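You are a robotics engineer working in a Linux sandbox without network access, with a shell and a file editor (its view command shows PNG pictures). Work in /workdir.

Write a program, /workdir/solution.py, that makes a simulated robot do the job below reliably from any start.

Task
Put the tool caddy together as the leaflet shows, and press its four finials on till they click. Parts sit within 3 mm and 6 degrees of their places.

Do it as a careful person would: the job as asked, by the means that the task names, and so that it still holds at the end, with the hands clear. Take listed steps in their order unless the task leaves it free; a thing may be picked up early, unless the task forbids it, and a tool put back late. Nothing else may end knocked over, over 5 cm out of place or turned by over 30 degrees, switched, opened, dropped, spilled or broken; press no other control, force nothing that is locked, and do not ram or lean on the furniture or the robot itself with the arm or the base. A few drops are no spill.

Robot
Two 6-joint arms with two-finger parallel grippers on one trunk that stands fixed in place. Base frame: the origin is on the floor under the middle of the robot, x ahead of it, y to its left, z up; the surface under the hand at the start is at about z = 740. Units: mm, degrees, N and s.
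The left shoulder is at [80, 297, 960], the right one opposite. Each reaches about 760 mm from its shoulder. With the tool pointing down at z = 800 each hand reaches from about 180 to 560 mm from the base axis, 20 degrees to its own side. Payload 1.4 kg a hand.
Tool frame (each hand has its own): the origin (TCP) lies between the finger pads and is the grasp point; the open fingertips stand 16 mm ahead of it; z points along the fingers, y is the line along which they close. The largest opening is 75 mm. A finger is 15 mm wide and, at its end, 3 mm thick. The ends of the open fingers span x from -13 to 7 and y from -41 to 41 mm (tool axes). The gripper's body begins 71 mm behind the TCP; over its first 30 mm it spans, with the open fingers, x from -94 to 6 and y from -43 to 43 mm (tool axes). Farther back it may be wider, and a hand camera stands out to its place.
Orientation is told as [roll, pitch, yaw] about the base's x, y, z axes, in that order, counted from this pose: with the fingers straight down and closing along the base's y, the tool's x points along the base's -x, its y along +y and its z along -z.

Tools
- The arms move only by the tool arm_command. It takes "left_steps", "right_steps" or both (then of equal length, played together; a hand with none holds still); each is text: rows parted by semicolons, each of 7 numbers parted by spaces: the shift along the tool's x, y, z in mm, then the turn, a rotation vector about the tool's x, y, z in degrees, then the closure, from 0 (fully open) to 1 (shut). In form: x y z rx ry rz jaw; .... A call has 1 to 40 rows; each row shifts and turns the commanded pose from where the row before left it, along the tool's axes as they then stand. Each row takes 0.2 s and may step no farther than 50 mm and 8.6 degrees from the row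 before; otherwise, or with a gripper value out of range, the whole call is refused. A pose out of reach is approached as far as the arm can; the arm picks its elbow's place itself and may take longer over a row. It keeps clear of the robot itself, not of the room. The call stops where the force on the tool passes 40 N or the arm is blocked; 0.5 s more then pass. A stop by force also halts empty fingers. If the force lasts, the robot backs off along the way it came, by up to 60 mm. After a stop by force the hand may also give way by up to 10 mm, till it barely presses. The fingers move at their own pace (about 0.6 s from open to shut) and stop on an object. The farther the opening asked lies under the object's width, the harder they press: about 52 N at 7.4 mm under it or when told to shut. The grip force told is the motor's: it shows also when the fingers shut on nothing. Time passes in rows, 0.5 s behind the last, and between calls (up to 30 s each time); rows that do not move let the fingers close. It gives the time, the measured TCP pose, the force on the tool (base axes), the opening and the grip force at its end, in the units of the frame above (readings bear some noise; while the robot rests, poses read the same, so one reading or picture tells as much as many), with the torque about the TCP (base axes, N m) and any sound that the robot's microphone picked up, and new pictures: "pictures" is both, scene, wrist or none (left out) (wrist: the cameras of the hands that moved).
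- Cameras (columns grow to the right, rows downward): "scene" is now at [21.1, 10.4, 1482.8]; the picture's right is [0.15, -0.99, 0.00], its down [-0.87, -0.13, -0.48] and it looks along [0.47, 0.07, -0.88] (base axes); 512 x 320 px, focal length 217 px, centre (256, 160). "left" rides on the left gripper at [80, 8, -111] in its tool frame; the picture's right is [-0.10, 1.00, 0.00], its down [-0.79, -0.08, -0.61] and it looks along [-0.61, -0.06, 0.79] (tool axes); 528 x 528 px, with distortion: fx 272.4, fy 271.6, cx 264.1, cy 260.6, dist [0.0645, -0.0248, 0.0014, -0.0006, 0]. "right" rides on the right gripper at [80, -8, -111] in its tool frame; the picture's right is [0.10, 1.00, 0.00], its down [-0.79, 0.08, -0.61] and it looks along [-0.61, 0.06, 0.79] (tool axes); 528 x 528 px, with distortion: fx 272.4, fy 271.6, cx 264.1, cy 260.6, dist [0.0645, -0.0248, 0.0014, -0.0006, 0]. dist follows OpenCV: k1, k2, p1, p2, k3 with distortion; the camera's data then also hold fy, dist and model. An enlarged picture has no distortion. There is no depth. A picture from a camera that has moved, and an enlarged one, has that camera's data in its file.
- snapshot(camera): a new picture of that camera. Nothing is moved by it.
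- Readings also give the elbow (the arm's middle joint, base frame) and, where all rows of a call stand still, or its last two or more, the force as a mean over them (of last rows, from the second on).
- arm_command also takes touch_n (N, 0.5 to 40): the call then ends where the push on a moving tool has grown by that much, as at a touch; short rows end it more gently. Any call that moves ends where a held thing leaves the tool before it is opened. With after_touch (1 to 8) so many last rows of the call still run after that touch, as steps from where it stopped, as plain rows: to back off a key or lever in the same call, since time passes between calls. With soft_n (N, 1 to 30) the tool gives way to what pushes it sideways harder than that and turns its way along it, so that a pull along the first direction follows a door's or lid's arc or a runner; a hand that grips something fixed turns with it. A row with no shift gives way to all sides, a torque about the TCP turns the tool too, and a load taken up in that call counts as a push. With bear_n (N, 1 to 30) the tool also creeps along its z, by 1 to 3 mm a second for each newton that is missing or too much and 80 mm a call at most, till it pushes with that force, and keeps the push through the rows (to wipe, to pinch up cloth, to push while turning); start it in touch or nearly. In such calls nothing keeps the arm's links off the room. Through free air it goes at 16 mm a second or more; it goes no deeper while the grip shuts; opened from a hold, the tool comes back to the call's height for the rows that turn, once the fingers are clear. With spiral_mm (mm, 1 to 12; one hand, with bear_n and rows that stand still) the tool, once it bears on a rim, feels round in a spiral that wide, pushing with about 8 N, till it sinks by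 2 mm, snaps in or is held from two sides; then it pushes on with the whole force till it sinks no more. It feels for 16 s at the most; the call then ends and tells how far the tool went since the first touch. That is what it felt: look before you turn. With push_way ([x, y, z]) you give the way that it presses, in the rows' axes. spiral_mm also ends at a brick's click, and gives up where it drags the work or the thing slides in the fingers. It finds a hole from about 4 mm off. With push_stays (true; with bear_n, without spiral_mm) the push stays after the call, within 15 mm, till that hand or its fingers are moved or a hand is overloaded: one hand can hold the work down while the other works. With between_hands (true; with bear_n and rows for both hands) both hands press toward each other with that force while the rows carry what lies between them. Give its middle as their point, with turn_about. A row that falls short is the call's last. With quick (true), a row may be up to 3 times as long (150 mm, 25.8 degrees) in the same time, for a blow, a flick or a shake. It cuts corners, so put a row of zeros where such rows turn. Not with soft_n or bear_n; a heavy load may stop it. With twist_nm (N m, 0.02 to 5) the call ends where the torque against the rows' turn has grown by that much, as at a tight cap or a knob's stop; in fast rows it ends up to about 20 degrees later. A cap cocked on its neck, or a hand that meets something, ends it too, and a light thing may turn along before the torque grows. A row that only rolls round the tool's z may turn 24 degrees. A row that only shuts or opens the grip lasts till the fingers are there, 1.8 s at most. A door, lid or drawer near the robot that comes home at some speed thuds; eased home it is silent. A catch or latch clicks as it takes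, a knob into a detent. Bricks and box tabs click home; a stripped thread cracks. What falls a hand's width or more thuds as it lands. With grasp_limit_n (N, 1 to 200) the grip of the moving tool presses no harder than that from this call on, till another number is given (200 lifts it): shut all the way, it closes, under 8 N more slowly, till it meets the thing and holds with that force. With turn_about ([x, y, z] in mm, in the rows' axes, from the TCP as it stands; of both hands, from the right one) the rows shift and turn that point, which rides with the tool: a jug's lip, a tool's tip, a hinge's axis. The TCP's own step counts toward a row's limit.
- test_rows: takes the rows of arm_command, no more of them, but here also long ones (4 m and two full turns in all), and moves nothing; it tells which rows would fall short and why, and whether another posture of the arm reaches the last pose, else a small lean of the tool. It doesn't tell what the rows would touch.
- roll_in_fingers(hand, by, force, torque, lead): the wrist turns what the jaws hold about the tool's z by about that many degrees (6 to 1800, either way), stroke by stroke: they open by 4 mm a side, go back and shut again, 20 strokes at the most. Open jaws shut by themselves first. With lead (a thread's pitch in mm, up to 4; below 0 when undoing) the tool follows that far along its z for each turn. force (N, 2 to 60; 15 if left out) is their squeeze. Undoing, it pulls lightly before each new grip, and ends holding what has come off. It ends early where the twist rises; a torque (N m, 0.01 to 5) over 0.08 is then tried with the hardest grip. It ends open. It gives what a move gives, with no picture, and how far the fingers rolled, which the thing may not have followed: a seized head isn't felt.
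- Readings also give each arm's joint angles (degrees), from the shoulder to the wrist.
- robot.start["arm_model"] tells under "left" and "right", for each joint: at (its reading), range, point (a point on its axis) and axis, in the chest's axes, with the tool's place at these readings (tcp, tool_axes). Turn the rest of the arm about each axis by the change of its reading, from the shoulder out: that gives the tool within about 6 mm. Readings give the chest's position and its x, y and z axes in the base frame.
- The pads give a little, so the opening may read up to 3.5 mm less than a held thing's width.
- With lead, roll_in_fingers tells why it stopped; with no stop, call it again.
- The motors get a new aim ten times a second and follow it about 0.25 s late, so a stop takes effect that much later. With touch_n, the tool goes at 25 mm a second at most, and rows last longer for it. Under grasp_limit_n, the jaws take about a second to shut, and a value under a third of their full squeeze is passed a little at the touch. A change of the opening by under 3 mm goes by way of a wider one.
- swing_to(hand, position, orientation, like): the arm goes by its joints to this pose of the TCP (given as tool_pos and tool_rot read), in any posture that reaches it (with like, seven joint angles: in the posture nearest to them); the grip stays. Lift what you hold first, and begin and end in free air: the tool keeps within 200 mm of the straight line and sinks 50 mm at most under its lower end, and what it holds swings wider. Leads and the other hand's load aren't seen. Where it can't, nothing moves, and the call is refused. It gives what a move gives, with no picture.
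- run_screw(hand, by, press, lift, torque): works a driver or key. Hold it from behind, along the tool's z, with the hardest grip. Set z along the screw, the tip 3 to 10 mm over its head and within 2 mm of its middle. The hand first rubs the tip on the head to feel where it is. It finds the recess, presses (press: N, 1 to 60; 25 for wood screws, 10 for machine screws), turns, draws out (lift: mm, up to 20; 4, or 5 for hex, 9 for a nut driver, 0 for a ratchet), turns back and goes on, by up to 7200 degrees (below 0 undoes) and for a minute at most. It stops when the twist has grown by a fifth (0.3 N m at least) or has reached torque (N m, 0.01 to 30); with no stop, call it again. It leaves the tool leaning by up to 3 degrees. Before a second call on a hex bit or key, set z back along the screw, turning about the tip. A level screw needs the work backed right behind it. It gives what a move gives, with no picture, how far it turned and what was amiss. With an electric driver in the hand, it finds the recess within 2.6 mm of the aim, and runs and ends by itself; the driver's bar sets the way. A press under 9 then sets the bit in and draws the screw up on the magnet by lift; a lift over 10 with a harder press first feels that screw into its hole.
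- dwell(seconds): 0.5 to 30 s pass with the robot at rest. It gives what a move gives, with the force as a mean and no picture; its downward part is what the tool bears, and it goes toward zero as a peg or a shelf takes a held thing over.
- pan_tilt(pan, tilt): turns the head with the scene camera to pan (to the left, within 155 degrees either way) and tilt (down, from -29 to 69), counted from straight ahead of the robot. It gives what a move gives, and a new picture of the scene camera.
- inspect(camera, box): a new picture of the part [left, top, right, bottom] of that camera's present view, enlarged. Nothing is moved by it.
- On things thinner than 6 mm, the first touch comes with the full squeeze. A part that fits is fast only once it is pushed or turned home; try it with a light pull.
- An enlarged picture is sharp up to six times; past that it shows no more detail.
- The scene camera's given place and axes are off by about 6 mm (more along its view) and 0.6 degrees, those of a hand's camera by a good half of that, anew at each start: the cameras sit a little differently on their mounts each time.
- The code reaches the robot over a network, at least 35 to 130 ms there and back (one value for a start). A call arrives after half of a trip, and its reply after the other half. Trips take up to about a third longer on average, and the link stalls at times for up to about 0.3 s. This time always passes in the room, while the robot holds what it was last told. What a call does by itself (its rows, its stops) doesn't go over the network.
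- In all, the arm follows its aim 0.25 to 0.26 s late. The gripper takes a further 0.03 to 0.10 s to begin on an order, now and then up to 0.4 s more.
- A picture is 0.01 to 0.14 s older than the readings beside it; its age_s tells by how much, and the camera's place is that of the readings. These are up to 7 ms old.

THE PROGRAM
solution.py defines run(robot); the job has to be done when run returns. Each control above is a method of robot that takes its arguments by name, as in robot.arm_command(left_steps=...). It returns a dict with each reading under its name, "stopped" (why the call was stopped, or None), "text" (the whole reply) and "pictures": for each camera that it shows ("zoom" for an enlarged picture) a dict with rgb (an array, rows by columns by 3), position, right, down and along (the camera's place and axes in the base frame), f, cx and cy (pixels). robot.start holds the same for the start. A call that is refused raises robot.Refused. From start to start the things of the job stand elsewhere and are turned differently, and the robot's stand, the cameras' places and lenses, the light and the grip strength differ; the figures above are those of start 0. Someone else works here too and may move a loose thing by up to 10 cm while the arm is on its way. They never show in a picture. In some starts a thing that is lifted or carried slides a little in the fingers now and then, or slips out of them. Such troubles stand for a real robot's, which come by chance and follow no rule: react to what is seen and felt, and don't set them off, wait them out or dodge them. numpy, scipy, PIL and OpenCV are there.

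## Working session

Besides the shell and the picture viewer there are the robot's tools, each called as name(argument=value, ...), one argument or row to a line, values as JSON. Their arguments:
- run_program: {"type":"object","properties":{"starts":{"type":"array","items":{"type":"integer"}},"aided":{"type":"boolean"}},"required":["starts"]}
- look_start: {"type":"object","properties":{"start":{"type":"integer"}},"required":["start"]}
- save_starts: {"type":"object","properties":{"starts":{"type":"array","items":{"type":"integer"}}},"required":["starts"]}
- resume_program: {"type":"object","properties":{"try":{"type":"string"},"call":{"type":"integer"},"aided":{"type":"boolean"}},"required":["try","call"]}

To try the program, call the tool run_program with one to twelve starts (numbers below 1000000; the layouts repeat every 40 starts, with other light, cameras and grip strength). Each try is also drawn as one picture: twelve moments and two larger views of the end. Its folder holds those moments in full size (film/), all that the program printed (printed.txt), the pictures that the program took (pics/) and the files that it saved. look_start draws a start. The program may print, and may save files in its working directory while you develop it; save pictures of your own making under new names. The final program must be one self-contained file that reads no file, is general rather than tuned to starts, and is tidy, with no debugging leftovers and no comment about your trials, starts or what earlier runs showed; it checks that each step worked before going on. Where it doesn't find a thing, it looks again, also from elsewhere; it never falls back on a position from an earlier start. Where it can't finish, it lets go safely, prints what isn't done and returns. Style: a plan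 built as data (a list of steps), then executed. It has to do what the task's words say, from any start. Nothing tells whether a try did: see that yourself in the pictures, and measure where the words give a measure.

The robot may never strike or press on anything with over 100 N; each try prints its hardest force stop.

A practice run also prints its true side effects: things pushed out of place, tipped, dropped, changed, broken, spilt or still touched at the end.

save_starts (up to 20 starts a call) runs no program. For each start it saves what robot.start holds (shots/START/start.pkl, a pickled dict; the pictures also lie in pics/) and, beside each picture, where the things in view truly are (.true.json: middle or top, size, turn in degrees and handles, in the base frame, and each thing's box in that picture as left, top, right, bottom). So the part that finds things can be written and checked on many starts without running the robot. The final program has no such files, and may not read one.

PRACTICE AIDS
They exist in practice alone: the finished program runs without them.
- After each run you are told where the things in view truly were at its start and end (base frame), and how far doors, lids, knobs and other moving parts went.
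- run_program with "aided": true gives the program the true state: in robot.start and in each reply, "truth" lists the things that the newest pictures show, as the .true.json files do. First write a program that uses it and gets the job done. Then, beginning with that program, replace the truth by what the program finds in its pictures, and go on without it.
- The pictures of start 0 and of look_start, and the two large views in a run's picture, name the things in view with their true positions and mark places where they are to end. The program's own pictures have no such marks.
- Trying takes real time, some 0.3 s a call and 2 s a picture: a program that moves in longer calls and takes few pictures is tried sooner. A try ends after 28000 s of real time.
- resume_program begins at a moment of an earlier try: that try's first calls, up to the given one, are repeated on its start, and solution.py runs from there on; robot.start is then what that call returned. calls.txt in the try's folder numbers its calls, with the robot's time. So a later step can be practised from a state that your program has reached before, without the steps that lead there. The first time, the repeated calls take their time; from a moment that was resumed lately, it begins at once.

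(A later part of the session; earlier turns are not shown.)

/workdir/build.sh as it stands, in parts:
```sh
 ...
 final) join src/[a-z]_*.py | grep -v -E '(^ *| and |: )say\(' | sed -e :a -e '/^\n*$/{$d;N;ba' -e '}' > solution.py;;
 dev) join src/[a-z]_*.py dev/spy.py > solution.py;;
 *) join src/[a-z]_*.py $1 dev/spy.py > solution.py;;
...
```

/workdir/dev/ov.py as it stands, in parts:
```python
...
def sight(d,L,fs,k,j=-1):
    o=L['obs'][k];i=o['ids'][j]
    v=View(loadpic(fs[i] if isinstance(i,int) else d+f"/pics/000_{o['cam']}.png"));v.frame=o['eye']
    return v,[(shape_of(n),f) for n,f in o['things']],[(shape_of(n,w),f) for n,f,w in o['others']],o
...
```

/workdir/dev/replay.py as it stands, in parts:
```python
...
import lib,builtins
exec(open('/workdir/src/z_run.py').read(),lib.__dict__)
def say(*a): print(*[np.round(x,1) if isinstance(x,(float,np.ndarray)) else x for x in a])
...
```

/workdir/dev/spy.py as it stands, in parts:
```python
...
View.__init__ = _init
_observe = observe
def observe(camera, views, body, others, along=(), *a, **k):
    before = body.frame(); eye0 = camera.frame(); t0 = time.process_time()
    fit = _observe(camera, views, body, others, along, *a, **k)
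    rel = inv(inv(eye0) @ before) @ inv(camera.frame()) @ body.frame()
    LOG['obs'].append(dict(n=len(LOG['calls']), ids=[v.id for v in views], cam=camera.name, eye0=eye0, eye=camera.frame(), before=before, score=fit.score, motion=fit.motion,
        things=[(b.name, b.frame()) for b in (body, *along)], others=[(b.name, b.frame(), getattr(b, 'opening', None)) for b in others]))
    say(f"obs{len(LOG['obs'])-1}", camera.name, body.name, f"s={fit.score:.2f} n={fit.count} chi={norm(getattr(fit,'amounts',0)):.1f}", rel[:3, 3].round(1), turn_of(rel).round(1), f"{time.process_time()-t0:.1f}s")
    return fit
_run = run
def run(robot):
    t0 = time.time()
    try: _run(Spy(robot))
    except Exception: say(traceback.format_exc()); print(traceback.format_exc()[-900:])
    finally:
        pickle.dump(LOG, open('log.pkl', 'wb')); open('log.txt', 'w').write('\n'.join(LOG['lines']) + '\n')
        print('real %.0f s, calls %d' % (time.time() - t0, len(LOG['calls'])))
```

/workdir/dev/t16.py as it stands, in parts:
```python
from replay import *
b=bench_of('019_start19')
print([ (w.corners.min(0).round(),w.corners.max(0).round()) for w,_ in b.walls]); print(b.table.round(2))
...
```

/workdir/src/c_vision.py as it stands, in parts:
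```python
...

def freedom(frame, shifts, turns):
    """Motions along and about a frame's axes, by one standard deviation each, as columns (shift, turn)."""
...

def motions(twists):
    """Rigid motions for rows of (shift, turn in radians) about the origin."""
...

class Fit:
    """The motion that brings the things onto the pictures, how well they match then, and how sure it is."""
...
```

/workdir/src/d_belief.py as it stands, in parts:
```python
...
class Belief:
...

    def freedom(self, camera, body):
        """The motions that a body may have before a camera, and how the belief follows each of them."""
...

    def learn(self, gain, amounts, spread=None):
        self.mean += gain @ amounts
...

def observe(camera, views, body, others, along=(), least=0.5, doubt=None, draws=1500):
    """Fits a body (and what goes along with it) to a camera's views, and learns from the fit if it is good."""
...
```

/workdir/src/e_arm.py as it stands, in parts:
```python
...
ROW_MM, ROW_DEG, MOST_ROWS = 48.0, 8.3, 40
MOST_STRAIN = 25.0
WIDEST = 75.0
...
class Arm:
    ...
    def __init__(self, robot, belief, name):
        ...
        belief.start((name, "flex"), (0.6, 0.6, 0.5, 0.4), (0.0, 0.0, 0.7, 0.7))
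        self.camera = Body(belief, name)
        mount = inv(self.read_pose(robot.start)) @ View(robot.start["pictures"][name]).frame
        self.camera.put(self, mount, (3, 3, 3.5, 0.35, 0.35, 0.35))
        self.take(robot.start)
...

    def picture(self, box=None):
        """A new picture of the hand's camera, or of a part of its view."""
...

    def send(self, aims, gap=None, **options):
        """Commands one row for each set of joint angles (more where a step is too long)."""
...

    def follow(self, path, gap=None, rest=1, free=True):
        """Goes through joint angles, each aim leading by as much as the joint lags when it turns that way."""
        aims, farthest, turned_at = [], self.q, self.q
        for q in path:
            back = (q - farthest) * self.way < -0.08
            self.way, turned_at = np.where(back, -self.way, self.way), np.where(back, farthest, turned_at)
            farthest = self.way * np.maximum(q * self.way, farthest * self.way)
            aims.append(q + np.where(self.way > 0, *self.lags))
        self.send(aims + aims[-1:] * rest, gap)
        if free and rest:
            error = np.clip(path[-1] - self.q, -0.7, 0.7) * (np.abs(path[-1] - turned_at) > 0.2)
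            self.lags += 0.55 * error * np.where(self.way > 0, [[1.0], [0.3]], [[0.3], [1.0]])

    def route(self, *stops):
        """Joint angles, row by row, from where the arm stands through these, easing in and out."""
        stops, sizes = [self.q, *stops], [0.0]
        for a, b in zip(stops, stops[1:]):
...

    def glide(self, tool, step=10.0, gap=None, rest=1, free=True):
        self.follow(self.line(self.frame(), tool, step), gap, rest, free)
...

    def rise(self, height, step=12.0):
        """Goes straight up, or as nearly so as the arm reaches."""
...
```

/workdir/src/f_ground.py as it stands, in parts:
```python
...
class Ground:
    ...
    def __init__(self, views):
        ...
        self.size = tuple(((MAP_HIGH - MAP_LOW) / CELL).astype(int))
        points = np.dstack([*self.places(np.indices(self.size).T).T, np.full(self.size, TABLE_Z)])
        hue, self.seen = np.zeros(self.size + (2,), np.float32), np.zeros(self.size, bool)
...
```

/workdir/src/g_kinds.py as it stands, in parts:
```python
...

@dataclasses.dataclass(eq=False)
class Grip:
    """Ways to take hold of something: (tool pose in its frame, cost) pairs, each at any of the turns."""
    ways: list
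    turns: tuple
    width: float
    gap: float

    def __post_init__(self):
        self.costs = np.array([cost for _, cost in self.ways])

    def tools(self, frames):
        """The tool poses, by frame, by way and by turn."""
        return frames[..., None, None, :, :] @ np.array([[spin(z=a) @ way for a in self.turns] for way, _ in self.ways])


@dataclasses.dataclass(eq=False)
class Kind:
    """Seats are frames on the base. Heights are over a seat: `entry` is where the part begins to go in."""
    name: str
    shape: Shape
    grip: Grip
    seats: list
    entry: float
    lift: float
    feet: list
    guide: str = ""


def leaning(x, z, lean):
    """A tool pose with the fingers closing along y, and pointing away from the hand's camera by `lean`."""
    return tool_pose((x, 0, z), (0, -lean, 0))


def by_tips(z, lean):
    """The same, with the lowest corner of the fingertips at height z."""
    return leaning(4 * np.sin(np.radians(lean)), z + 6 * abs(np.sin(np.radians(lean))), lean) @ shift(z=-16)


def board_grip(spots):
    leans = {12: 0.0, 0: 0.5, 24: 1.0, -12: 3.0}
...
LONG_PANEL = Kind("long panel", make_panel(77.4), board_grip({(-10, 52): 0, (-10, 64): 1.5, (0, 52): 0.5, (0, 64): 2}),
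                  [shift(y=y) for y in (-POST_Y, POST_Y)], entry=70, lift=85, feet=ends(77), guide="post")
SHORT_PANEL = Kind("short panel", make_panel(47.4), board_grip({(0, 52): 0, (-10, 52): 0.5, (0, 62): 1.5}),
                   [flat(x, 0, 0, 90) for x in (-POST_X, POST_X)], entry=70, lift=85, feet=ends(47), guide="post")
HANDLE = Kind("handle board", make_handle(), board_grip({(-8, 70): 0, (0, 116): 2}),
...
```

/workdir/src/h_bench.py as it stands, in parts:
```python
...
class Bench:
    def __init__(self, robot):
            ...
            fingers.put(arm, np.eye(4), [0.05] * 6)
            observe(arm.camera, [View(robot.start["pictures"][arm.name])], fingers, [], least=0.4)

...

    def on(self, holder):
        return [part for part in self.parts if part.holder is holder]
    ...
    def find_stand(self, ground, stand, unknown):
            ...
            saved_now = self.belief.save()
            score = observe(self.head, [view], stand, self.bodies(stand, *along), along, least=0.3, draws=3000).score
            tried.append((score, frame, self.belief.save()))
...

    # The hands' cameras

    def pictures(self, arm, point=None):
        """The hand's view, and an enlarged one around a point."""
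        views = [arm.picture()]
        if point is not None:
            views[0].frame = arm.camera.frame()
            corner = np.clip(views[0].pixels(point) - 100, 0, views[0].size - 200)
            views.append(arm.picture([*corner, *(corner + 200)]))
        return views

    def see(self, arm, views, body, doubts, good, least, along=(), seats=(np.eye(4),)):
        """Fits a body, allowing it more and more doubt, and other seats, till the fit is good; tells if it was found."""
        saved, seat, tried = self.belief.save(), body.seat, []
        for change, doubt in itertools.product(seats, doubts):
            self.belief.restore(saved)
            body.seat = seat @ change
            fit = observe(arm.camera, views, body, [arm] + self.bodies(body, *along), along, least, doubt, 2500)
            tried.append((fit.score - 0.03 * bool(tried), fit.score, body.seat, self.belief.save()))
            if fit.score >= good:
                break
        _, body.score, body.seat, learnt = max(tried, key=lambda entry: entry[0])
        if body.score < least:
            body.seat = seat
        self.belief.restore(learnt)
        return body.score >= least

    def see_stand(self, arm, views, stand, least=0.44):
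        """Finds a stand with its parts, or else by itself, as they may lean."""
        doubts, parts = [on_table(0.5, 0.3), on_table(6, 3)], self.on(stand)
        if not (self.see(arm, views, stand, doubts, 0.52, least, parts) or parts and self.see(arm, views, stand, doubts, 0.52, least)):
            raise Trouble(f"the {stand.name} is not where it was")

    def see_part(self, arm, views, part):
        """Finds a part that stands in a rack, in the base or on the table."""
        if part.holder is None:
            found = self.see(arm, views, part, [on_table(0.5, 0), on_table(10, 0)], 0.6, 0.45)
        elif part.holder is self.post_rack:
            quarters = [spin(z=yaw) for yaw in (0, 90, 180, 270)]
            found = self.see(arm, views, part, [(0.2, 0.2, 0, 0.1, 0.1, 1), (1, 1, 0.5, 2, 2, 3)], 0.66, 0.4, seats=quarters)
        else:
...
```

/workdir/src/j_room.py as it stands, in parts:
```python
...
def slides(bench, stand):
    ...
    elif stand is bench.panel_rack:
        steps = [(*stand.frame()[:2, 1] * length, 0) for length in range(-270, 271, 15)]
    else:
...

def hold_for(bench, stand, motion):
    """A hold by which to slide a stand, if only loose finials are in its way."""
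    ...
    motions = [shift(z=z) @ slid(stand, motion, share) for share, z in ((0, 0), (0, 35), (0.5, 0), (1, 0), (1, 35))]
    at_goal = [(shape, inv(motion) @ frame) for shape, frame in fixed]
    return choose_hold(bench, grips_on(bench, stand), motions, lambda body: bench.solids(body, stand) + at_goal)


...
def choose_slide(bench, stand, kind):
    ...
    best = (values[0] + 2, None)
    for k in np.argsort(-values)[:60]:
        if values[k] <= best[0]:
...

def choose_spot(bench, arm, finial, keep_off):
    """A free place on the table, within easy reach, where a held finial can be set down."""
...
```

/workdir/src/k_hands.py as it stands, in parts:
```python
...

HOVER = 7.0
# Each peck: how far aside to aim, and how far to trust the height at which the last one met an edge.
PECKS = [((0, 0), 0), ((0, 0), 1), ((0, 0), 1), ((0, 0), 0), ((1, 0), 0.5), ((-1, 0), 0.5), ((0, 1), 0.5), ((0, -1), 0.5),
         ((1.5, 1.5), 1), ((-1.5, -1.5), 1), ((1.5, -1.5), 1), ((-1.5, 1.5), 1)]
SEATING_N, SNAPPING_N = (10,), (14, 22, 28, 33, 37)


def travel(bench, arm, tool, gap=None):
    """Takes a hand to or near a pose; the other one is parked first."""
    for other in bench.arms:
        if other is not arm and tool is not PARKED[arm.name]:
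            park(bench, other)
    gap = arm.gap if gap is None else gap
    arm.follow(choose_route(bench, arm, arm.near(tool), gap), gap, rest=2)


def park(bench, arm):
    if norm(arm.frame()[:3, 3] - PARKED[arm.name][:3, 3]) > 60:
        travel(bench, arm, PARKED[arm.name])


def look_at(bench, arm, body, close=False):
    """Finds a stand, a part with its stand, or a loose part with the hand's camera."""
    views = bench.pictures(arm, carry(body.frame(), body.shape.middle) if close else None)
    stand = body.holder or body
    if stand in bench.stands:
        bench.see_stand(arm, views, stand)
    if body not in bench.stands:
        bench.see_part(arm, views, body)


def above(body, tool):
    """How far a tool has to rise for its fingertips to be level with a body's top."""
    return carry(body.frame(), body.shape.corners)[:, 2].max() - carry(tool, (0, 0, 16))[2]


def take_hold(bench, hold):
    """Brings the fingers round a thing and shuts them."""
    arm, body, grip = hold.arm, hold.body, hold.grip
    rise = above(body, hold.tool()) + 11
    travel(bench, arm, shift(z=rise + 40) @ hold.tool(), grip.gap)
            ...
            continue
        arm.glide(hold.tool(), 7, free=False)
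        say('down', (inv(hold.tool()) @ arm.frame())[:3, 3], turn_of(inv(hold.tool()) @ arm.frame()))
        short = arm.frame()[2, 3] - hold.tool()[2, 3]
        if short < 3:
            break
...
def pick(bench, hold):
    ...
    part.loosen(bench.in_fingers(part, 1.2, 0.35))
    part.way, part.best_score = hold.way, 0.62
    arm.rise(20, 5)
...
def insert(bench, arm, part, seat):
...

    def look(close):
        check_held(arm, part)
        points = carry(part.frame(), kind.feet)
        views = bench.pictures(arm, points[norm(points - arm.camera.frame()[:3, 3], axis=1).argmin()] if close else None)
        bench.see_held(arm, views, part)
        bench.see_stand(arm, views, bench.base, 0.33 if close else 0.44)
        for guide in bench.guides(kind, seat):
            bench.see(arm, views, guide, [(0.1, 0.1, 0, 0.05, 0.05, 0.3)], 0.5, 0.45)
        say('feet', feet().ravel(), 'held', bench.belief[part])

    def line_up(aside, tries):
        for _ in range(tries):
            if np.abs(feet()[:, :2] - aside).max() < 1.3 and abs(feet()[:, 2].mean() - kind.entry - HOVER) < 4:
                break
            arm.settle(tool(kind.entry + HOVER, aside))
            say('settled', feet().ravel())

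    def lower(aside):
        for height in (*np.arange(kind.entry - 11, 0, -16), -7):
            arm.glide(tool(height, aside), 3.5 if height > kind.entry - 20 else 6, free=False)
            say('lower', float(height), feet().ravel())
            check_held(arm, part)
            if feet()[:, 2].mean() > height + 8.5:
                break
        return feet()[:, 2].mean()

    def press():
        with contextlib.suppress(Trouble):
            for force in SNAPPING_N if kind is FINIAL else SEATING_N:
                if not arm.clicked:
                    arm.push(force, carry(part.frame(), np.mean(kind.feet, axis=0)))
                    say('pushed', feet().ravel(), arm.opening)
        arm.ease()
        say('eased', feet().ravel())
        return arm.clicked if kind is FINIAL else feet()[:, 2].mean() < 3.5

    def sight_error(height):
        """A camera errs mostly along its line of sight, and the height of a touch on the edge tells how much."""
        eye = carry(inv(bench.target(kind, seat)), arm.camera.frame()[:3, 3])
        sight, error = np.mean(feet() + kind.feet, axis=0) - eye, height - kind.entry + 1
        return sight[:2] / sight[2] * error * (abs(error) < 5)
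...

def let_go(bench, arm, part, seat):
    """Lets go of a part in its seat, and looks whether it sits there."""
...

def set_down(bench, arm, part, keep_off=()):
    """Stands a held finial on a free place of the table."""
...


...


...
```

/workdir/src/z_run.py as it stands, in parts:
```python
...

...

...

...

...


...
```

```bash
cd /workdir && grep -n "\.doubt\|fit\.motion\|observe(\|\.freedom(\|best_score\|PARKED" src/*.py dev/spy.py dev/fake.py | cut -c1-150; cp -r src /tmp/src_019; python - <<'E'
def sub(f,a,b):
    s=open(f).read(); assert s.count(a)==1,(f,a,s.count(a)); open(f,'w').write(s.replace(a,b))
def between(f,a,b,new):
    s=open(f).read(); i=s.index(a); j=s.index(b,i) if b else len(s); open(f,'w').write(s[:i]+new+s[j:])
between('src/c_vision.py','class Fit:',None,'''@dataclasses.dataclass
class Sight:
    """A view, what else may hide the things in it, and the motions that they may have before its camera."""
    view: View
    others: list
    basis: np.ndarray

    def motion(self, amounts):
        return motions((self.basis @ amounts)[None])[0]


@dataclasses.dataclass
class Fit:
    """How much of each motion brings the things onto the pictures, how sure that is, and how well they match."""
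    amounts: np.ndarray = None
    spread: np.ndarray = None
    score: float = 0.0


def refine(sights, things, amounts, reaches=(4, 3, 2, 2)):
    """Robust least squares on the edges."""
    for reach in reaches:
        rates, offsets, weights = [], [], []
        for sight in sights:
            moved = [(shape, sight.motion(amounts) @ frame) for shape, frame in things]
            points, normals = edge_samples(sight.view, moved, sight.others)
            if len(points):
                offset, clear = edge_offsets(sight.view, points, normals, reach)
                rates.append(pixel_rates(sight.view, points, normals, sight.basis))
                offsets.append(offset)
                weights.append(clear)
        if sum(map(len, offsets)) < 8:
            return Fit(amounts)
        rates, offsets, clear = np.concatenate(rates), np.concatenate(offsets), np.concatenate(weights)
        step = np.zeros(len(amounts))
        for width in np.geomspace(reach / 2, max(reach / 6, 0.4), 6):
            weight = 2.0 * clear / (1 + ((offsets - rates @ step) / width) ** 2) ** 2
            information = rates.T @ (rates * weight[:, None]) + np.eye(len(amounts))
            step = np.linalg.solve(information, rates.T @ (weight * offsets) - amounts)
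        amounts = amounts + step
    return Fit(amounts, inv(information), float(np.mean(clear * np.exp(-0.5 * ((offsets - rates @ step) / 0.7) ** 2))))


def fit_things(sights, things, draws=2500, finalists=3):
    """Searches the free motions for the best match of the things' edges, coarse to fine."""
    random = np.random.default_rng(0)
    samples, rates = [], []
    for sight in sights:
        points, normals = edge_samples(sight.view, things, sight.others)
        if len(points):
            keep = random.permutation(len(points))[:160 // min(len(sights), 2)]
            points, normals = points[keep], normals[keep]
            bins = np.round(np.arctan2(normals[:, 1], normals[:, 0]) / (np.pi / 8)).astype(int) % 8
            samples.append((sight, points, bins))
            rates.append(pixel_rates(sight.view, points, normals, sight.basis))
    if sum(map(len, rates)) < 8:
        return Fit()
    rates = np.concatenate(rates)
    power, modes = np.linalg.eigh(rates.T @ rates / len(rates))
    power, size = np.maximum(power, 1e-9), len(power)

    def merit(amounts, spread):
        total = 0.0
        for sight, points, bins in samples:
            moves = motions(amounts @ sight.basis.T)
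            at = sight.view.pixels(points @ moves[:, :3, :3].transpose(0, 2, 1) + moves[:, None, :3, 3])
            at = np.clip(np.round(at), 0, sight.view.size - 1).astype(int)
            total = total + sight.view.strength(spread)[bins, at[..., 1], at[..., 0]].sum(1)
        return total / len(rates) - 0.003 * (amounts ** 2).sum(1)

    def best_apart(amounts, spread, count):
        amounts = amounts[np.argsort(-merit(amounts, spread))[:count * 25]]
        seen, chosen = amounts @ modes * np.sqrt(power), [0]
        for k in range(1, len(amounts)):
            if len(chosen) < count and norm(seen[chosen] - seen[k], axis=1).min() > spread:
                chosen.append(k)
        return amounts[chosen]

    spreads = [s for s in (12, 6, 3) if s < np.sqrt(power.max()) * 0.9] + [1.5]
    pool = np.vstack([np.zeros(size), random.normal(size=(draws, size)) * 1.2])
    for spread in spreads:
        for count, scale in ((30, 0.7), (10, 0.4)):
            pool = best_apart(pool, spread, count)
            jitter = random.normal(size=(count * 40, size)) / np.sqrt(2 + power / (scale * spread) ** 2) @ modes.T
            pool = np.vstack([pool, pool[np.arange(len(jitter)) % len(pool)] + jitter])
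    fits = [refine(sights, things, start) for start in best_apart(pool, 1.5, finalists)]
    return max(fits, key=lambda fit: fit.score - 0.003 * (fit.amounts ** 2).sum())
''')
between('src/c_vision.py','def freedom(frame','def motions(','''def twists_of(frame):
    """The motions along a frame's axes by 1 mm, and about them by 1 degree, as columns of (shift, turn)."""
    axes = np.radians(frame[:3, :3])
    return np.block([[frame[:3, :3], np.cross(frame[:3, 3], axes.T).T], [np.zeros((3, 3)), axes]])


''')
between('src/d_belief.py','    def freedom(self','    def learn(','''    def freedom(self, cameras, body):
        """The motions that a body may have before each camera, and how the belief follows each of them."""
        at = np.concatenate([self.slots[key] for key in dict.fromkeys(sum((each.keys() for each in cameras), body.keys()))])
        backs, rates = [inv(body.frame()) @ camera.frame() for camera in cameras], []
        for k in at:
            self.mean[k] += 0.01
            changes = [back @ inv(camera.frame()) @ body.frame() for back, camera in zip(backs, cameras)]
            self.mean[k] -= 0.01
            rates.append(100 * np.ravel([(change[:3, 3], turn_of(change)) for change in changes]))
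        rates, least = np.array(rates), np.diag(([0.04] * 3 + [0.02] * 3) * len(cameras)) ** 2
        root = np.linalg.cholesky(rates.T @ self.spread[np.ix_(at, at)] @ rates + least)
        return twists_of(body.frame()) @ root.reshape(len(cameras), 6, -1), self.spread[:, at] @ rates @ inv(root).T

''')
between('src/d_belief.py','def observe(',None,'''def observe(looks, body, others, along=(), least=0.5, doubt=None):
    """Fits a body, and what goes along with it, to the views of each camera; learns if the fit is good. Gives its score."""
    belief, before = body.belief, body.belief.save()
    if doubt is not None:
        body.loosen(doubt)
    for first in (True, False):
        bases, gain = belief.freedom(looks, body)
        sights = []
        for camera, basis in zip(looks, bases):
            for view in looks[camera]:
                view.frame = camera.frame()
                sights.append(Sight(view, [other.solid() for other in others], basis))
        things = [thing.solid() for thing in (body, *along)]
        fit = fit_things(sights, things) if first else refine(sights, things, np.zeros(gain.shape[1]), (2, 2))
        if fit.score < least:
            belief.restore(before)
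            break
        corners = carry(body.frame(), body.shape.corners)
        small = all(norm(carry(sight.motion(fit.amounts), corners) - corners, axis=1).max() < 2.5 for sight in sights)
        belief.learn(gain, fit.amounts, fit.spread if small or not first else None)
        if small:
            break
    return fit.score
''')
f='src/h_bench.py'
sub(f,'''observe(arm.camera, [View(robot.start["pictures"][arm.name])], fingers, [], least=0.4)''','''observe({arm.camera: [View(robot.start["pictures"][arm.name])]}, fingers, [], least=0.4)''')
sub(f,'''observe(self.head, [view], stand, self.bodies(stand, *along), along, least=0.3, draws=3000).score''','''observe({self.head: [view]}, stand, self.bodies(stand, *along), along, least=0.3)''')
between(f,'    # The hands\' cameras',None,'''    # The hands' cameras

    def find_finials(self, arm):
        """Notes the loose finials that a hand's camera shows."""
        view = arm.picture()
        view.frame = arm.camera.frame()
        ground = Ground([view])
        solids = [TRUNK, arm.solid()] + self.solids(*self.loose())
        self.note_finials(ground, ground.cover(solids, 6) | (self.on_top(ground.everywhere) < -120))

    def watch(self, arm, point, wide):
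        """The views of the idle hand, for a second angle on the work at a point; none unless it makes out the base."""
        watcher = next(other for other in self.arms if other is not arm)

        def made_out(view):
            return self.see({watcher.camera: [view]}, self.base, [None], 0.45, 0.4, self.on(self.base))

        if wide and not made_out(watcher.picture()):
            return {}
        view = watcher.close_up(point, 140)
        return {watcher.camera: [view]} if made_out(view) else {}

    def see(self, looks, body, doubts, good, least, along=(), seats=(np.eye(4),)):
        """Fits a body, allowing it more and more doubt, and other seats, till the fit is good; tells if it was found."""
        saved, seat, tried = self.belief.save(), body.seat, []
        for change, doubt in itertools.product(seats, doubts):
            self.belief.restore(saved)
            body.seat = seat @ change
            score = observe(looks, body, self.arms + self.bodies(body, *along), along, least, doubt)
            tried.append((score - 0.04 * bool(tried), score, body.seat, self.belief.save()))
            if score >= good:
                break
        _, score, body.seat, learnt = max(tried, key=lambda entry: entry[0])
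        if score < least:
            body.seat = seat
        self.belief.restore(learnt)
        return score >= least

    def see_stand(self, looks, stand, least=0.44):
        """Finds a stand with its parts, or else by itself, as they may lean."""
        doubts = [on_table(0.5, 0.3), on_table(6, 3)]
        if not any(self.see(looks, stand, doubts, 0.52, least, parts) for parts in dict.fromkeys([tuple(self.on(stand)), ()])):
            raise Trouble(f"the {stand.name} is not where it was")

    def see_part(self, looks, part):
        """Finds a part that stands in a rack, in the base or on the table."""
        if part.holder is None:
            found = self.see(looks, part, [on_table(0.5, 0), on_table(10, 0)], 0.65, 0.5)
        elif part.holder is self.post_rack:
            quarters = [spin(z=yaw) for yaw in (0, 90, 180, 270)]
            found = self.see(looks, part, [(0.2, 0.2, 0, 0.1, 0.1, 1), (1, 1, 0.5, 2, 2, 3)], 0.66, 0.4, seats=quarters)
        else:
            found = self.see(looks, part, [(0.3, 0.2, 0.05, 0.2, 0.1, 0.2), (2, 1.5, 3, 3, 3, 2)], 0.55, 0.35)
        if not found:
            raise Trouble(f"the {part.name} is not where it was")

    def see_held(self, looks, part):
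        """Finds a part in the fingers, where it may have slid."""
        if not self.see(looks, part, [self.in_fingers(part, 0.2, 0.05), self.in_fingers(part, 7, 0.3)], 0.85, 0.3):
            raise Trouble(f"the {part.name} is not seen in the fingers")

    @staticmethod
    def in_fingers(part, along, across):
        """The doubt about a held part, which can shift and turn along the pads far more than across them."""
        axes, roll = part.seat[:3, :3].T ** 2, across if part.kind is FINIAL else min(1.5 * along, 5)
        return np.sqrt(np.r_[axes @ np.square([along, across, along]), axes @ np.square([across, roll, across])])
''')
sub('src/f_ground.py','''        points = np.dstack([*self.places(np.indices(self.size).T).T, np.full(self.size, TABLE_Z)])''','''        self.everywhere = points = np.dstack([*self.places(np.indices(self.size).T).T, np.full(self.size, TABLE_Z)])''')

f='src/e_arm.py'
between(f,'    def picture(self','    def send(','''    def picture(self):
        return self.taken(View(self.robot.snapshot(camera=self.name)["pictures"][self.name]))

    def close_up(self, point, size):
        """An enlarged picture of so many pixels of the hand's view around a point."""
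        self.lens.frame = self.camera.frame()
        corner = np.clip(self.lens.pixels(point) - size / 2, 0, self.lens.size - size).astype(int)
        return self.taken(View(self.robot.inspect(camera=self.name, box=np.r_[corner, corner + size].tolist())["pictures"]["zoom"]))

    def taken(self, view):
        self.moved_to(inverse(self.name, view.frame @ inv(self.camera.seat)))
        return view

    def aimed(self, tool, point):
        """A tool pose, turned till the hand's camera sees a point well clear of the fingers."""
        for _ in range(4):
            sight = point - (tool @ self.camera.seat)[:3, 3]
            axis = np.cross(tool[:3, :3] @ CLEAR_VIEW, sight / norm(sight))
            tool = pose(tool[:3, 3], turn(np.degrees(axis)) @ tool[:3, :3])
        return tool

''')
sub(f,'''        self.camera = Body(belief, name)
        mount = inv(self.read_pose(robot.start)) @ View(robot.start["pictures"][name]).frame
        self.camera.put(self, mount, (3, 3, 3.5, 0.35, 0.35, 0.35))''','''        self.camera, self.lens = Body(belief, name), View(robot.start["pictures"][name])
        self.camera.put(self, inv(self.read_pose(robot.start)) @ self.lens.frame, (3, 3, 3.5, 0.35, 0.35, 0.35))''')
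sub(f,"MOST_STRAIN = 25.0","MOST_STRAIN, TOUCH_N = 25.0, 4.5\nCLEAR_VIEW = np.array([-0.17, 0.0, 0.985])")
between(f,'    def follow(self','    def route(','''    def follow(self, path, gap=None, rest=1, free=True):
        """Goes through joint angles, each aim leading by as much as the joint lags when it turns that way."""
        aims = []
        start = farthest = turned_at = self.q
        for q in path:
            back = (q - farthest) * self.way < -0.08
            self.way, turned_at = np.where(back, -self.way, self.way), np.where(back, farthest, turned_at)
            farthest = self.way * np.maximum(q * self.way, farthest * self.way)
            aims.append(q + np.where(self.way > 0, *self.lags))
        self.send(aims + aims[-1:] * rest, gap)
        if free:
            error = np.clip(path[-1] - self.q, -0.9, 0.9)
            driven = (np.abs(path[-1] - turned_at) > 0.2) & ((error * self.way > 0) | (np.abs(self.q - start) > 0.06))
            self.lags += 0.55 * error * driven * [self.way > 0, self.way < 0]

''')
between(f,'    def glide(self','    def rise(','''    def glide(self, tool, step):
        self.follow(self.line(self.frame(), tool, step), free=False)

    def sink_to(self, tool):
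        """Glides down to a pose, and on where friction alone leaves it short; tells how far above it the tool ends."""
        extra = np.zeros(6)
        for _ in range(3):
            self.follow([q + extra for q in self.line(self.frame(), tool, 7)], free=False)
            short = self.frame()[2, 3] - tool[2, 3]
            if not 2 < short < 12 or self.reply[self.name + "_ft_force"][2] > TOUCH_N:
                break
            extra += 0.8 * (self.joints(tool) - self.q)
        return short

    def settle(self, tool):
        """Comes down to a nearby pose with every joint turning one way, so that friction acts the same each time."""
        goal = self.joints(tool)
        run = self.joints(shift(z=-4) @ tool) - self.joints(shift(z=4) @ tool)
        run += np.where(run > -0.02, 0.35, -0.35)
        count = int(norm(self.frame(goal - run)[:3, 3] - self.frame()[:3, 3]) / 12) + 2
        self.follow(np.linspace(self.q, goal - run, count + 1)[1:])
        self.follow([goal - share * run for share in (1, 0.75, 0.5, 0.3, 0.15, 0.05, 0)])

''')
sub('src/g_kinds.py','''(-POST_Y, POST_Y)], entry=70''','''(-POST_Y, POST_Y)], entry=81''')
sub('src/g_kinds.py','''(-POST_X, POST_X)], entry=70''','''(-POST_X, POST_X)], entry=81''')

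f='src/j_room.py'
sub(f,'''steps = [(*stand.frame()[:2, 1] * length, 0) for length in range(-270, 271, 15)]''','''steps = [(*stand.frame()[:2, :2] @ (aside, along), yaw)
                 for aside, along, yaw in itertools.product((0, -20, 20), range(-270, 271, 15), (0, -10, 10, -20, 20))]''')
sub(f,'''    at_goal = [(shape, inv(motion) @ frame) for shape, frame in fixed]
    return choose_hold(bench, grips_on(bench, stand), motions''','''    at_goal = [(shape, inv(motion) @ frame) for shape, frame in fixed]
    grips = [grip for grip in grips_on(bench, stand) if grip[0].holder is not bench.panel_rack or stays_in_slot(grip[0], motion)]
    return choose_hold(bench, grips, motions''')
sub(f,'''def hold_for(''','''def stays_in_slot(board, motion):
    """A board drags its rack along only across the slot."""
    way = inv(board.frame()) @ motion @ board.frame()
    along, across, _ = np.abs(turn((0, 0, -yaw_of(way) / 2)) @ way[:3, 3])
    return along < 4 + 0.2 * across


def hold_for(''')
sub(f,"np.argsort(-values)[:60]","np.argsort(-values)[:150]")
between(f,'def choose_spot(',None,'''def choose_spot(bench, arm, part, keep_off):
    """A free place on the table, within easy reach, where a held part can be set down."""
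    kind, spots = part.kind, np.array(list(itertools.product(range(230, 520, 25), range(-450, 451, 25), [TABLE_Z + 10])), float)
    solids = bench.solids(part) + keep_off
    free = np.min([shape.distance(carry(inv(frame), spots)) for shape, frame in solids] + [bench.on_top(spots) + 20], axis=0)
    frames = np.array([shift(x, y, TABLE_Z - kind.feet[0][2]) for x, y, _ in spots])
    rates = {each: rate_setting(each, kind, frames)[0] for each in bench.arms}
    values = np.minimum(rates[arm][:, part.way], EASY) + np.max([rate.min(1) for rate in rates.values()], axis=0) / 4
    values += np.minimum(free - kind.feet[-1][0], 65) / 6 - np.abs(spots[:, 1]) / 150
    for k in np.argsort(-np.where(free - kind.feet[-1][0] > 35, values, -np.inf))[:30]:
        rate, turn_there = rate_setting(arm, kind, frames[k], bench.solids(part))
        if rate[part.way] > 4:
            return frames[k] @ spin(z=turn_there[part.way])
    raise Trouble(f"there is no free place for the {part.name}")
''')

f='src/k_hands.py'
between(f,'HOVER = 7.0','def above(','''HOVER = 7.0
PECKS = [(0, 0), (0, 0), (0, 0), (1, 0), (-1, 0), (0, 1), (0, -1), (0, 0)]
SEATING_N, SNAPPING_N = (10,), (14, 22, 28, 33, 37)


def go(bench, arm, tool, gap=None):
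    gap = arm.gap if gap is None else gap
    arm.follow(choose_route(bench, arm, arm.near(tool), gap), gap, rest=2)


def park(bench, arm):
    """Takes a hand out of the way, to where its camera overlooks the base."""
    tool = PARKED[arm.name]
    if bench.known(bench.base) and not bench.on(arm):
        tool = arm.aimed(tool, carry(bench.base.frame(), (0, 0, 55)))
    off = inv(arm.frame(arm.near(tool))) @ arm.frame()
    if norm(off[:3, 3]) > 50 or norm(turn_of(off)) > 8:
        go(bench, arm, tool)


def travel(bench, arm, tool, gap=None):
    """Takes a hand to or near a pose; the other one is parked first."""
    for other in bench.arms:
        if other is not arm:
            park(bench, other)
    go(bench, arm, tool, gap)


def look_at(bench, arm, body):
    """Finds a stand, a part with its stand, or a loose part with the hand's camera."""
    looks, stand = {arm.camera: [arm.picture()]}, body.holder or body
    if stand in bench.stands:
        bench.see_stand(looks, stand)
    if body.holder is bench.base:
        looks |= bench.watch(arm, carry(body.frame(), body.shape.middle), wide=False)
    if body not in bench.stands:
        bench.see_part(looks, body)


''')
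sub(f,'''        arm.glide(hold.tool(), 7, free=False)
        say('down', (inv(hold.tool()) @ arm.frame())[:3, 3], turn_of(inv(hold.tool()) @ arm.frame()))
        short = arm.frame()[2, 3] - hold.tool()[2, 3]
''','''        short = arm.sink_to(hold.tool())
        say('down', (inv(hold.tool()) @ arm.frame())[:3, 3], turn_of(inv(hold.tool()) @ arm.frame()))
''')
sub(f,"part.way, part.best_score = hold.way, 0.62","part.way = hold.way")
between(f,'    def look(close):','def let_go(','''    def look(close):
        check_held(arm, part)
        points = carry(part.frame(), kind.feet)
        nearest = points[norm(points - arm.camera.frame()[:3, 3], axis=1).argmin()]
        looks = {arm.camera: [arm.picture()] + ([arm.close_up(nearest, 200)] if close else [])}
        bench.see_stand(looks, bench.base, 0.33 if close else 0.44)
        looks |= bench.watch(arm, points.mean(0), wide=not close)
        bench.see_held(looks, part)
        for guide in bench.guides(kind, seat):
            bench.see(looks, guide, [(0.1, 0.1, 0, 0.05, 0.05, 0.3)], 0.5, 0.45)
        say('feet', len(looks), feet().ravel(), 'held', bench.belief[part])

    def line_up(aside):
        for _ in range(2):
            high = feet()[:, 2].mean() - kind.entry - HOVER
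            if np.abs(feet()[:, :2] - aside).max() < 1.3 and high > -4 or high > 5:
                break
            arm.settle(tool(kind.entry + HOVER, aside))
            say('settled', feet().ravel())

    def lower(aside):
        for height in (*np.arange(kind.entry - 10, 2, -13), -7):
            arm.glide(tool(height, aside), 3.5 if height > kind.entry - 25 else 6)
            say('lower', float(height), feet().ravel())
            check_held(arm, part)
            if feet()[:, 2].mean() > height + 8:
                break
        return feet()[:, 2].mean() < min(kind.entry - 4.5, 40)

    def press():
        with contextlib.suppress(Trouble):
            for force in SNAPPING_N if kind is FINIAL else SEATING_N:
                if not arm.clicked:
                    arm.push(force, carry(part.frame(), np.mean(kind.feet, axis=0)))
                    say('pushed', feet().ravel(), arm.opening)
        arm.ease()
        say('eased', feet().ravel())
        return arm.clicked if kind is FINIAL else feet()[:, 2].mean() < 3.5

    travel(bench, arm, tool(kind.entry + 45))
    look(close=False)
    arm.clicked = False
    for aside in PECKS:
        arm.settle(tool(kind.entry + HOVER, aside))
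        say('settled', aside, feet().ravel())
        line_up(aside)
        look(close=True)
        line_up(aside)
        if lower(aside) and press():
            return
        say('MISS', kind.name)
        arm.rise(kind.entry + HOVER + 5 - feet()[:, 2].mean(), 6)
    raise Trouble(f"the {part.name} does not go in")


''')
between(f,'def set_down(','def move_finial(','''def set_down(bench, arm, part, keep_off=()):
    """Stands a held part on a free place of the table."""
    spot = choose_spot(bench, arm, part, list(keep_off))
    travel(bench, arm, shift(z=35) @ spot @ inv(part.local()))
    check_held(arm, part)
    bench.see_held({arm.camera: [arm.picture()]}, part)
    arm.settle(shift(z=10) @ spot @ inv(part.local()))
    arm.glide(shift(z=-6) @ spot @ inv(part.local()), 4)
    part.put(None, flat(*part.frame()[:2, 3], spot[2, 3], yaw_of(part.frame())), on_table(3, 0))
    release(bench, arm, part, part.kind.grip)
    look_at(bench, arm, part)


def search_finials(bench):
    """Looks with the hands' cameras into the places that are hidden from the head."""
    for (place, point), arm in itertools.product(LOOKOUTS, bench.arms):
        if not bench.waiting(FINIAL):
            mirror = np.array([1, SIDE[arm.name], 1])
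            travel(bench, arm, arm.aimed(tool_pose(place * mirror), point * mirror))
            bench.find_finials(arm)


''')
sub(f,"SEATING_N, SNAPPING_N = (10,), (14, 22, 28, 33, 37)","""SEATING_N, SNAPPING_N = (10,), (14, 22, 28, 33, 37)
LOOKOUTS = [((330, 170, 960), (190, 140, TABLE_Z)), ((330, 380, 960), (200, 430, TABLE_Z)),
            ((430, 150, 980), (560, 100, TABLE_Z)), ((430, 400, 980), (560, 450, TABLE_Z))]""")

f='src/z_run.py'
between(f,'def take_stock(','def fit_all(','''def clear_hands(bench, _=None):
    """Lifts the hands off whatever they are at, and parks them."""
    for arm in bench.arms:
        for part in bench.on(arm):
            if arm.opening < part.kind.grip.width - 4.5:
                bench.lose(part)
        if bench.table is None:
            arm.follow(arm.route(arm.near(PARKED[arm.name])))
        elif norm(arm.frame()[:3, 3] - PARKED[arm.name][:3, 3]) > 50:
            arm.ease()
            if not bench.on(arm) and arm.gap == 0:
                arm.grip(arm.opening + 8)
            arm.rise(20, 5)
            arm.rise(925 - arm.frame()[2, 3])
            arm.take_aim()
            park(bench, arm)


def take_stock(bench, _=None):
    """Finds everything anew."""
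    clear_hands(bench)
    bench.survey()
    for body in bench.bodies(): body.holder is None and say(body.name, body.frame()[:3, 3], yaw_of(body.frame()))
    for part in bench.held():
        if part.kind is FINIAL:
            set_down(bench, part.holder, part)


def empty_hands(bench, _=None):
    for part in bench.held():
        set_down(bench, part.holder, part)


''')
sub(f,'''        if not bench.waiting(kind):
''','''        if kind is FINIAL:
            search_finials(bench)
        if not bench.waiting(kind):
''')
between(f,'def clear_hands(bench, _):','PLAN =','')
sub(f,"TRIES = 6",'''GIVING_UP = [(empty_hands, None), (put_back, None), (clear_hands, None)]
TRIES = 6''')
sub(f,'''PLAN[k:]))
''','''PLAN[k:]))
            for step in GIVING_UP:
                carry_out(bench, *step, tries=2)
''')
sub(f,"def carry_out(bench, action, subject):","def carry_out(bench, action, subject, tries=TRIES):")
sub(f,"range(TRIES)","range(tries)")
sub('src/h_bench.py','''    def on(self, holder):''','''    def lose(self, part):
        part.holder = part.seat = None
        if part.kind is FINIAL:
            self.parts.remove(part)

    def on(self, holder):''')

# the spy
f='dev/spy.py'
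between(f,'_observe = observe','_run = run','''_observe = observe
def observe(looks, body, others, along=(), *a, **k):
    camera = list(looks)[0]; before = body.frame(); eyes0 = [c.frame() for c in looks for v in looks[c]]; t0 = time.process_time()
    score = _observe(looks, body, others, along, *a, **k)
    rel = inv(inv(eyes0[0]) @ before) @ inv(camera.frame()) @ body.frame()
    LOG['obs'].append(dict(n=len(LOG['calls']), ids=[v.id for c in looks for v in looks[c]], cam=camera.name, eyes0=eyes0, eyes=[c.frame() for c in looks for v in looks[c]], before=before, score=score,
        things=[(b.name, b.frame()) for b in (body, *along)], others=[(b.name, b.frame(), getattr(b, 'opening', None)) for b in others]))
    say(f"obs{len(LOG['obs'])-1}", '+'.join(c.name[0] for c in looks), body.name, f"s={score:.2f}", rel[:3, 3].round(1), turn_of(rel).round(1), f"{time.process_time()-t0:.1f}s")
    return score
class Enough(BaseException): pass
_take_stock = take_stock
def take_stock(bench, _=None):
    LOG['stocks'] = LOG.get('stocks', 0) + 1
    if LOG['stocks'] > globals().get('MOST_STOCKS', 3): raise Enough()
    _take_stock(bench)
''')
sub(f,"    except Exception:","    except Enough: print('ENOUGH')\n    except Exception:")
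sub('dev/ov.py',"v.frame=o['eye']","v.frame=o['eyes'][j] if 'eyes' in o else o['eye']")
E
sed -i 's/^PLAN = \[("find the parts", take_stock/PLAN = [("find the parts", take_stock/' src/z_run.py; ./build.sh dev && cd dev && cat > t17.py <<'E'
from replay import *
b=bench_of('019_start19')
for a in b.arms:
  for p in [(280,150),(280,-100),(400,50),(520,150),(520,-100)]:
    T=a.aimed(PARKED[a.name],np.array([*p,811.]));print(a.name,p,a.joints(T).round(),a.room(T).round(1),(T@a.camera.seat)[:3,3].round())
  for pl,pt in LOOKOUTS:
    m=np.array([1,SIDE[a.name],1]);T=a.aimed(tool_pose(pl*m),pt*m);print('  look',a.joints(T).round(),a.room(T).round(1),(T@a.camera.seat)[:3,3].round())
b.base.seat=shift(60)@b.base.seat
for p,s in zip(b.waiting(POST),POST.seats): p.put(b.base,s,[0]*6);p.fitted=True
t=time.time();m=choose_slide(b,b.panel_rack,DIVIDER);print(time.time()-t)
h=hold_for(b,b.panel_rack,m);print((m@b.panel_rack.frame()-b.panel_rack.frame())[:2,3],yaw_of(m),h.body.name,h.score)
E
python t17.py
```

```text
src/d_belief.py:87:def observe(camera, views, body, others, along=(), least=0.5, doubt=None, draws=1500):
src/d_belief.py:97:        basis, gain = belief.freedom(camera, body)
src/d_belief.py:103:        small = norm(carry(fit.motion, corners) - corners, axis=1).max() < 2.5
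src/h_bench.py:6:PARKED = {name: tool_pose((230, 390 * side, 1000), (0, 0, 35 * side)) for name, side in SIDE.items()}
src/h_bench.py:26:            observe(arm.camera, [View(robot.start["pictures"][arm.name])], fingers, [], least=0.4)
src/h_bench.py:125:            score = observe(self.head, [view], stand, self.bodies(stand, *along), along, least=0.3, draws=3000).score
src/h_bench.py:164:            fit = observe(arm.camera, views, body, [arm] + self.bodies(body, *along), along, least, doubt, 2500)
src/h_bench.py:195:        if not self.see(arm, views, part, slid, 0.93 * part.best_score, 0.3):
src/h_bench.py:197:        part.best_score = max(part.best_score * 0.95, part.score)
src/k_hands.py:15:        if other is not arm and tool is not PARKED[arm.name]:
src/k_hands.py:22:    if norm(arm.frame()[:3, 3] - PARKED[arm.name][:3, 3]) > 60:
src/k_hands.py:23:        travel(bench, arm, PARKED[arm.name])
src/k_hands.py:91:    part.way, part.best_score = hold.way, 0.62
src/z_run.py:12:            arm.follow(arm.route(arm.near(PARKED[arm.name])))
src/z_run.py:13:        elif norm(arm.frame()[:3, 3] - PARKED[arm.name][:3, 3]) > 60:
dev/spy.py:24:def observe(camera, views, body, others, along=(), *a, **k):
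dev/spy.py:26:    fit = _observe(camera, views, body, others, along, *a, **k)
dev/spy.py:28:    LOG['obs'].append(dict(n=len(LOG['calls']), ids=[v.id for v in views], cam=camera.name, eye0=eye0, eye=camera.frame(), before=before
dev/fake.py:20:    for a in b.arms: a.q=a.aim=a.near(PARKED[a.name])
1900 solution.py
base [273.3  78.5 756. ] 115.9
panel rack [290.9 333.6 760. ] -77.0
post rack [ 393.9 -208.1  760. ] -77.4
finial [ 330.8 -382.9  740. ] 0.0
finial [ 487.7 -169.5  740. ] 0.0
finial [ 283.7 -132.   740. ] 0.0
finial [ 235.2 -228.9  740. ] 0.0
left (280, 150) [-53.  17. 101. 102.  51. -42.] -13.7 [ 133.  452. 1073.]
left (280, -100) [-51.  33.  96. 116.  51. -54.] -27.7 [ 148.  484. 1055.]
left (400, 50) [-59.  19. 105. 106.  41. -59.] -17.1 [ 114.  452. 1038.]
left (520, 150) [-67.   2. 118.  93.  31. -61.] -4.3 [  97.  416. 1014.]
left (520, -100) [-61.  23. 107. 111.  38. -71.] -22.3 [ 111.  454. 1020.]
  look [16. 38. 69. 99. 74. 10.] -10.2 [ 313.  199. 1092.]
  look [ -8.  34.  75.  96. 103.  -3.] -7.8 [ 307.  364. 1094.]
  look [ 20.   7. 101.  39.  89.  18.] 48.5 [ 307.  179. 1031.]
  look [-13.   5. 103.  40.  92. -12.] 47.3 [ 305.  392. 1034.]
right (280, 150) [-51.  35.  96. 118.  51. -56.] -29.1 [ 148. -487. 1051.]
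right (280, -100) [-53.  22.  99. 107.  50. -46.] -18.0 [ 135. -462. 1067.]
right (400, 50) [-57.  26. 102. 112.  43. -63.] -22.9 [ 121. -464. 1036.]
right (520, 150) [-60.  25. 105. 113.  39. -72.] -24.3 [ 113. -458. 1019.]
right (520, -100) [-65.   8. 115.  98.  33. -65.] -9.7 [  99. -426. 1014.]
  look [16. 38. 70. 98. 74. 10.] -10.0 [ 312. -201. 1092.]
  look [ -8.  34.  76.  96. 103.  -4.] -7.6 [ 306. -365. 1094.]
  look [ 19.   7. 101.  39.  88.  18.] 48.9 [ 306. -180. 1030.]
  look [-13.   5. 103.  40.  92. -12.] 47.5 [ 304. -394. 1034.]
slide? panel rack now [-28.4  10.   10.   10. ] best [10. 10. 10. 10.] -45.3 -43.3
5.505735158920288Traceback (most recent call last):
  File "/workdir/dev/t17.py", line 11, in <module>
    h=hold_for(b,b.panel_rack,m);print((m@b.panel_rack.frame()-b.panel_rack.frame())[:2,3],yaw_of(m),h.body.name,h.score)
  File "/workdir/src/j_room.py", line 78, in hold_for
    if clearance(swept(bench, stand, motion), fixed + [TRUNK], needed) < needed:
                 ~~~~~^^^^^^^^^^^^^^^^^^^^^^
  File "/workdir/src/j_room.py", line 61, in swept
    count = int(norm((motion @ stand.frame() - stand.frame())[:3, 3]) / 40 + abs(yaw_of(motion)) / 20) + 1
                      ~~~~~~~^~~~~~~~~~~~~~~
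ValueError: matmul: Input operand 0 does not have enough dimensions (has 0, gufunc core with signature (n?,k),(k,m?)->(n?,m?) requires 1)
```

```bash
cd /workdir && ls && ls src dev && wc -l src/*.py && cat build.sh
```

```text
__pycache__
build.sh
dev
lay.py
lg.sh
pics
runs
shots
solution.py
src
start0
dev:
armerr.pkl
cr.py
e1.py
e10.py
e11.py
e2.py
e3.py
e4.py
e5.py
e6.py
e7.py
e8.py
e9.py
e_arm_shiver.py.txt
fake.py
js.py
kin_probe.py
lib.py
mont.py
mount.pkl
ov.py
parts.pkl
replay.py
spy.py
t.py
t10.py
t11.py
t12.py
t13.py
t14.py
t15.py
t16.py
t17.py
t2.py
t3.py
t4.py
t5.py
t6.py
t7.py
t8.py
t9.py
xlib.py

src:
a_math.py
b_shapes.py
c_vision.py
d_belief.py
e_arm.py
f_ground.py
g_kinds.py
h_bench.py
i_choice.py
j_room.py
k_hands.py
z_run.py
  111 src/a_math.py
  164 src/b_shapes.py
  238 src/c_vision.py
  109 src/d_belief.py
  214 src/e_arm.py
   97 src/f_ground.py
   87 src/g_kinds.py
  217 src/h_bench.py
  124 src/i_choice.py
  125 src/j_room.py
  231 src/k_hands.py
  111 src/z_run.py
 1828 total
#!/bin/bash
# build.sh final | dev | <experiment file>
cd /workdir
join() { for f in "$@"; do cat $f; echo; echo; done; }
case $1 in
 final) join src/[a-z]_*.py | grep -v -E '(^ *| and |: )say\(' | sed -e :a -e '/^\n*$/{$d;N;ba' -e '}' > solution.py;;
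 dev) join src/[a-z]_*.py dev/spy.py > solution.py;;
 *) join src/[a-z]_*.py $1 dev/spy.py > solution.py;;
esac
python -m py_compile solution.py && wc -l solution.py
```

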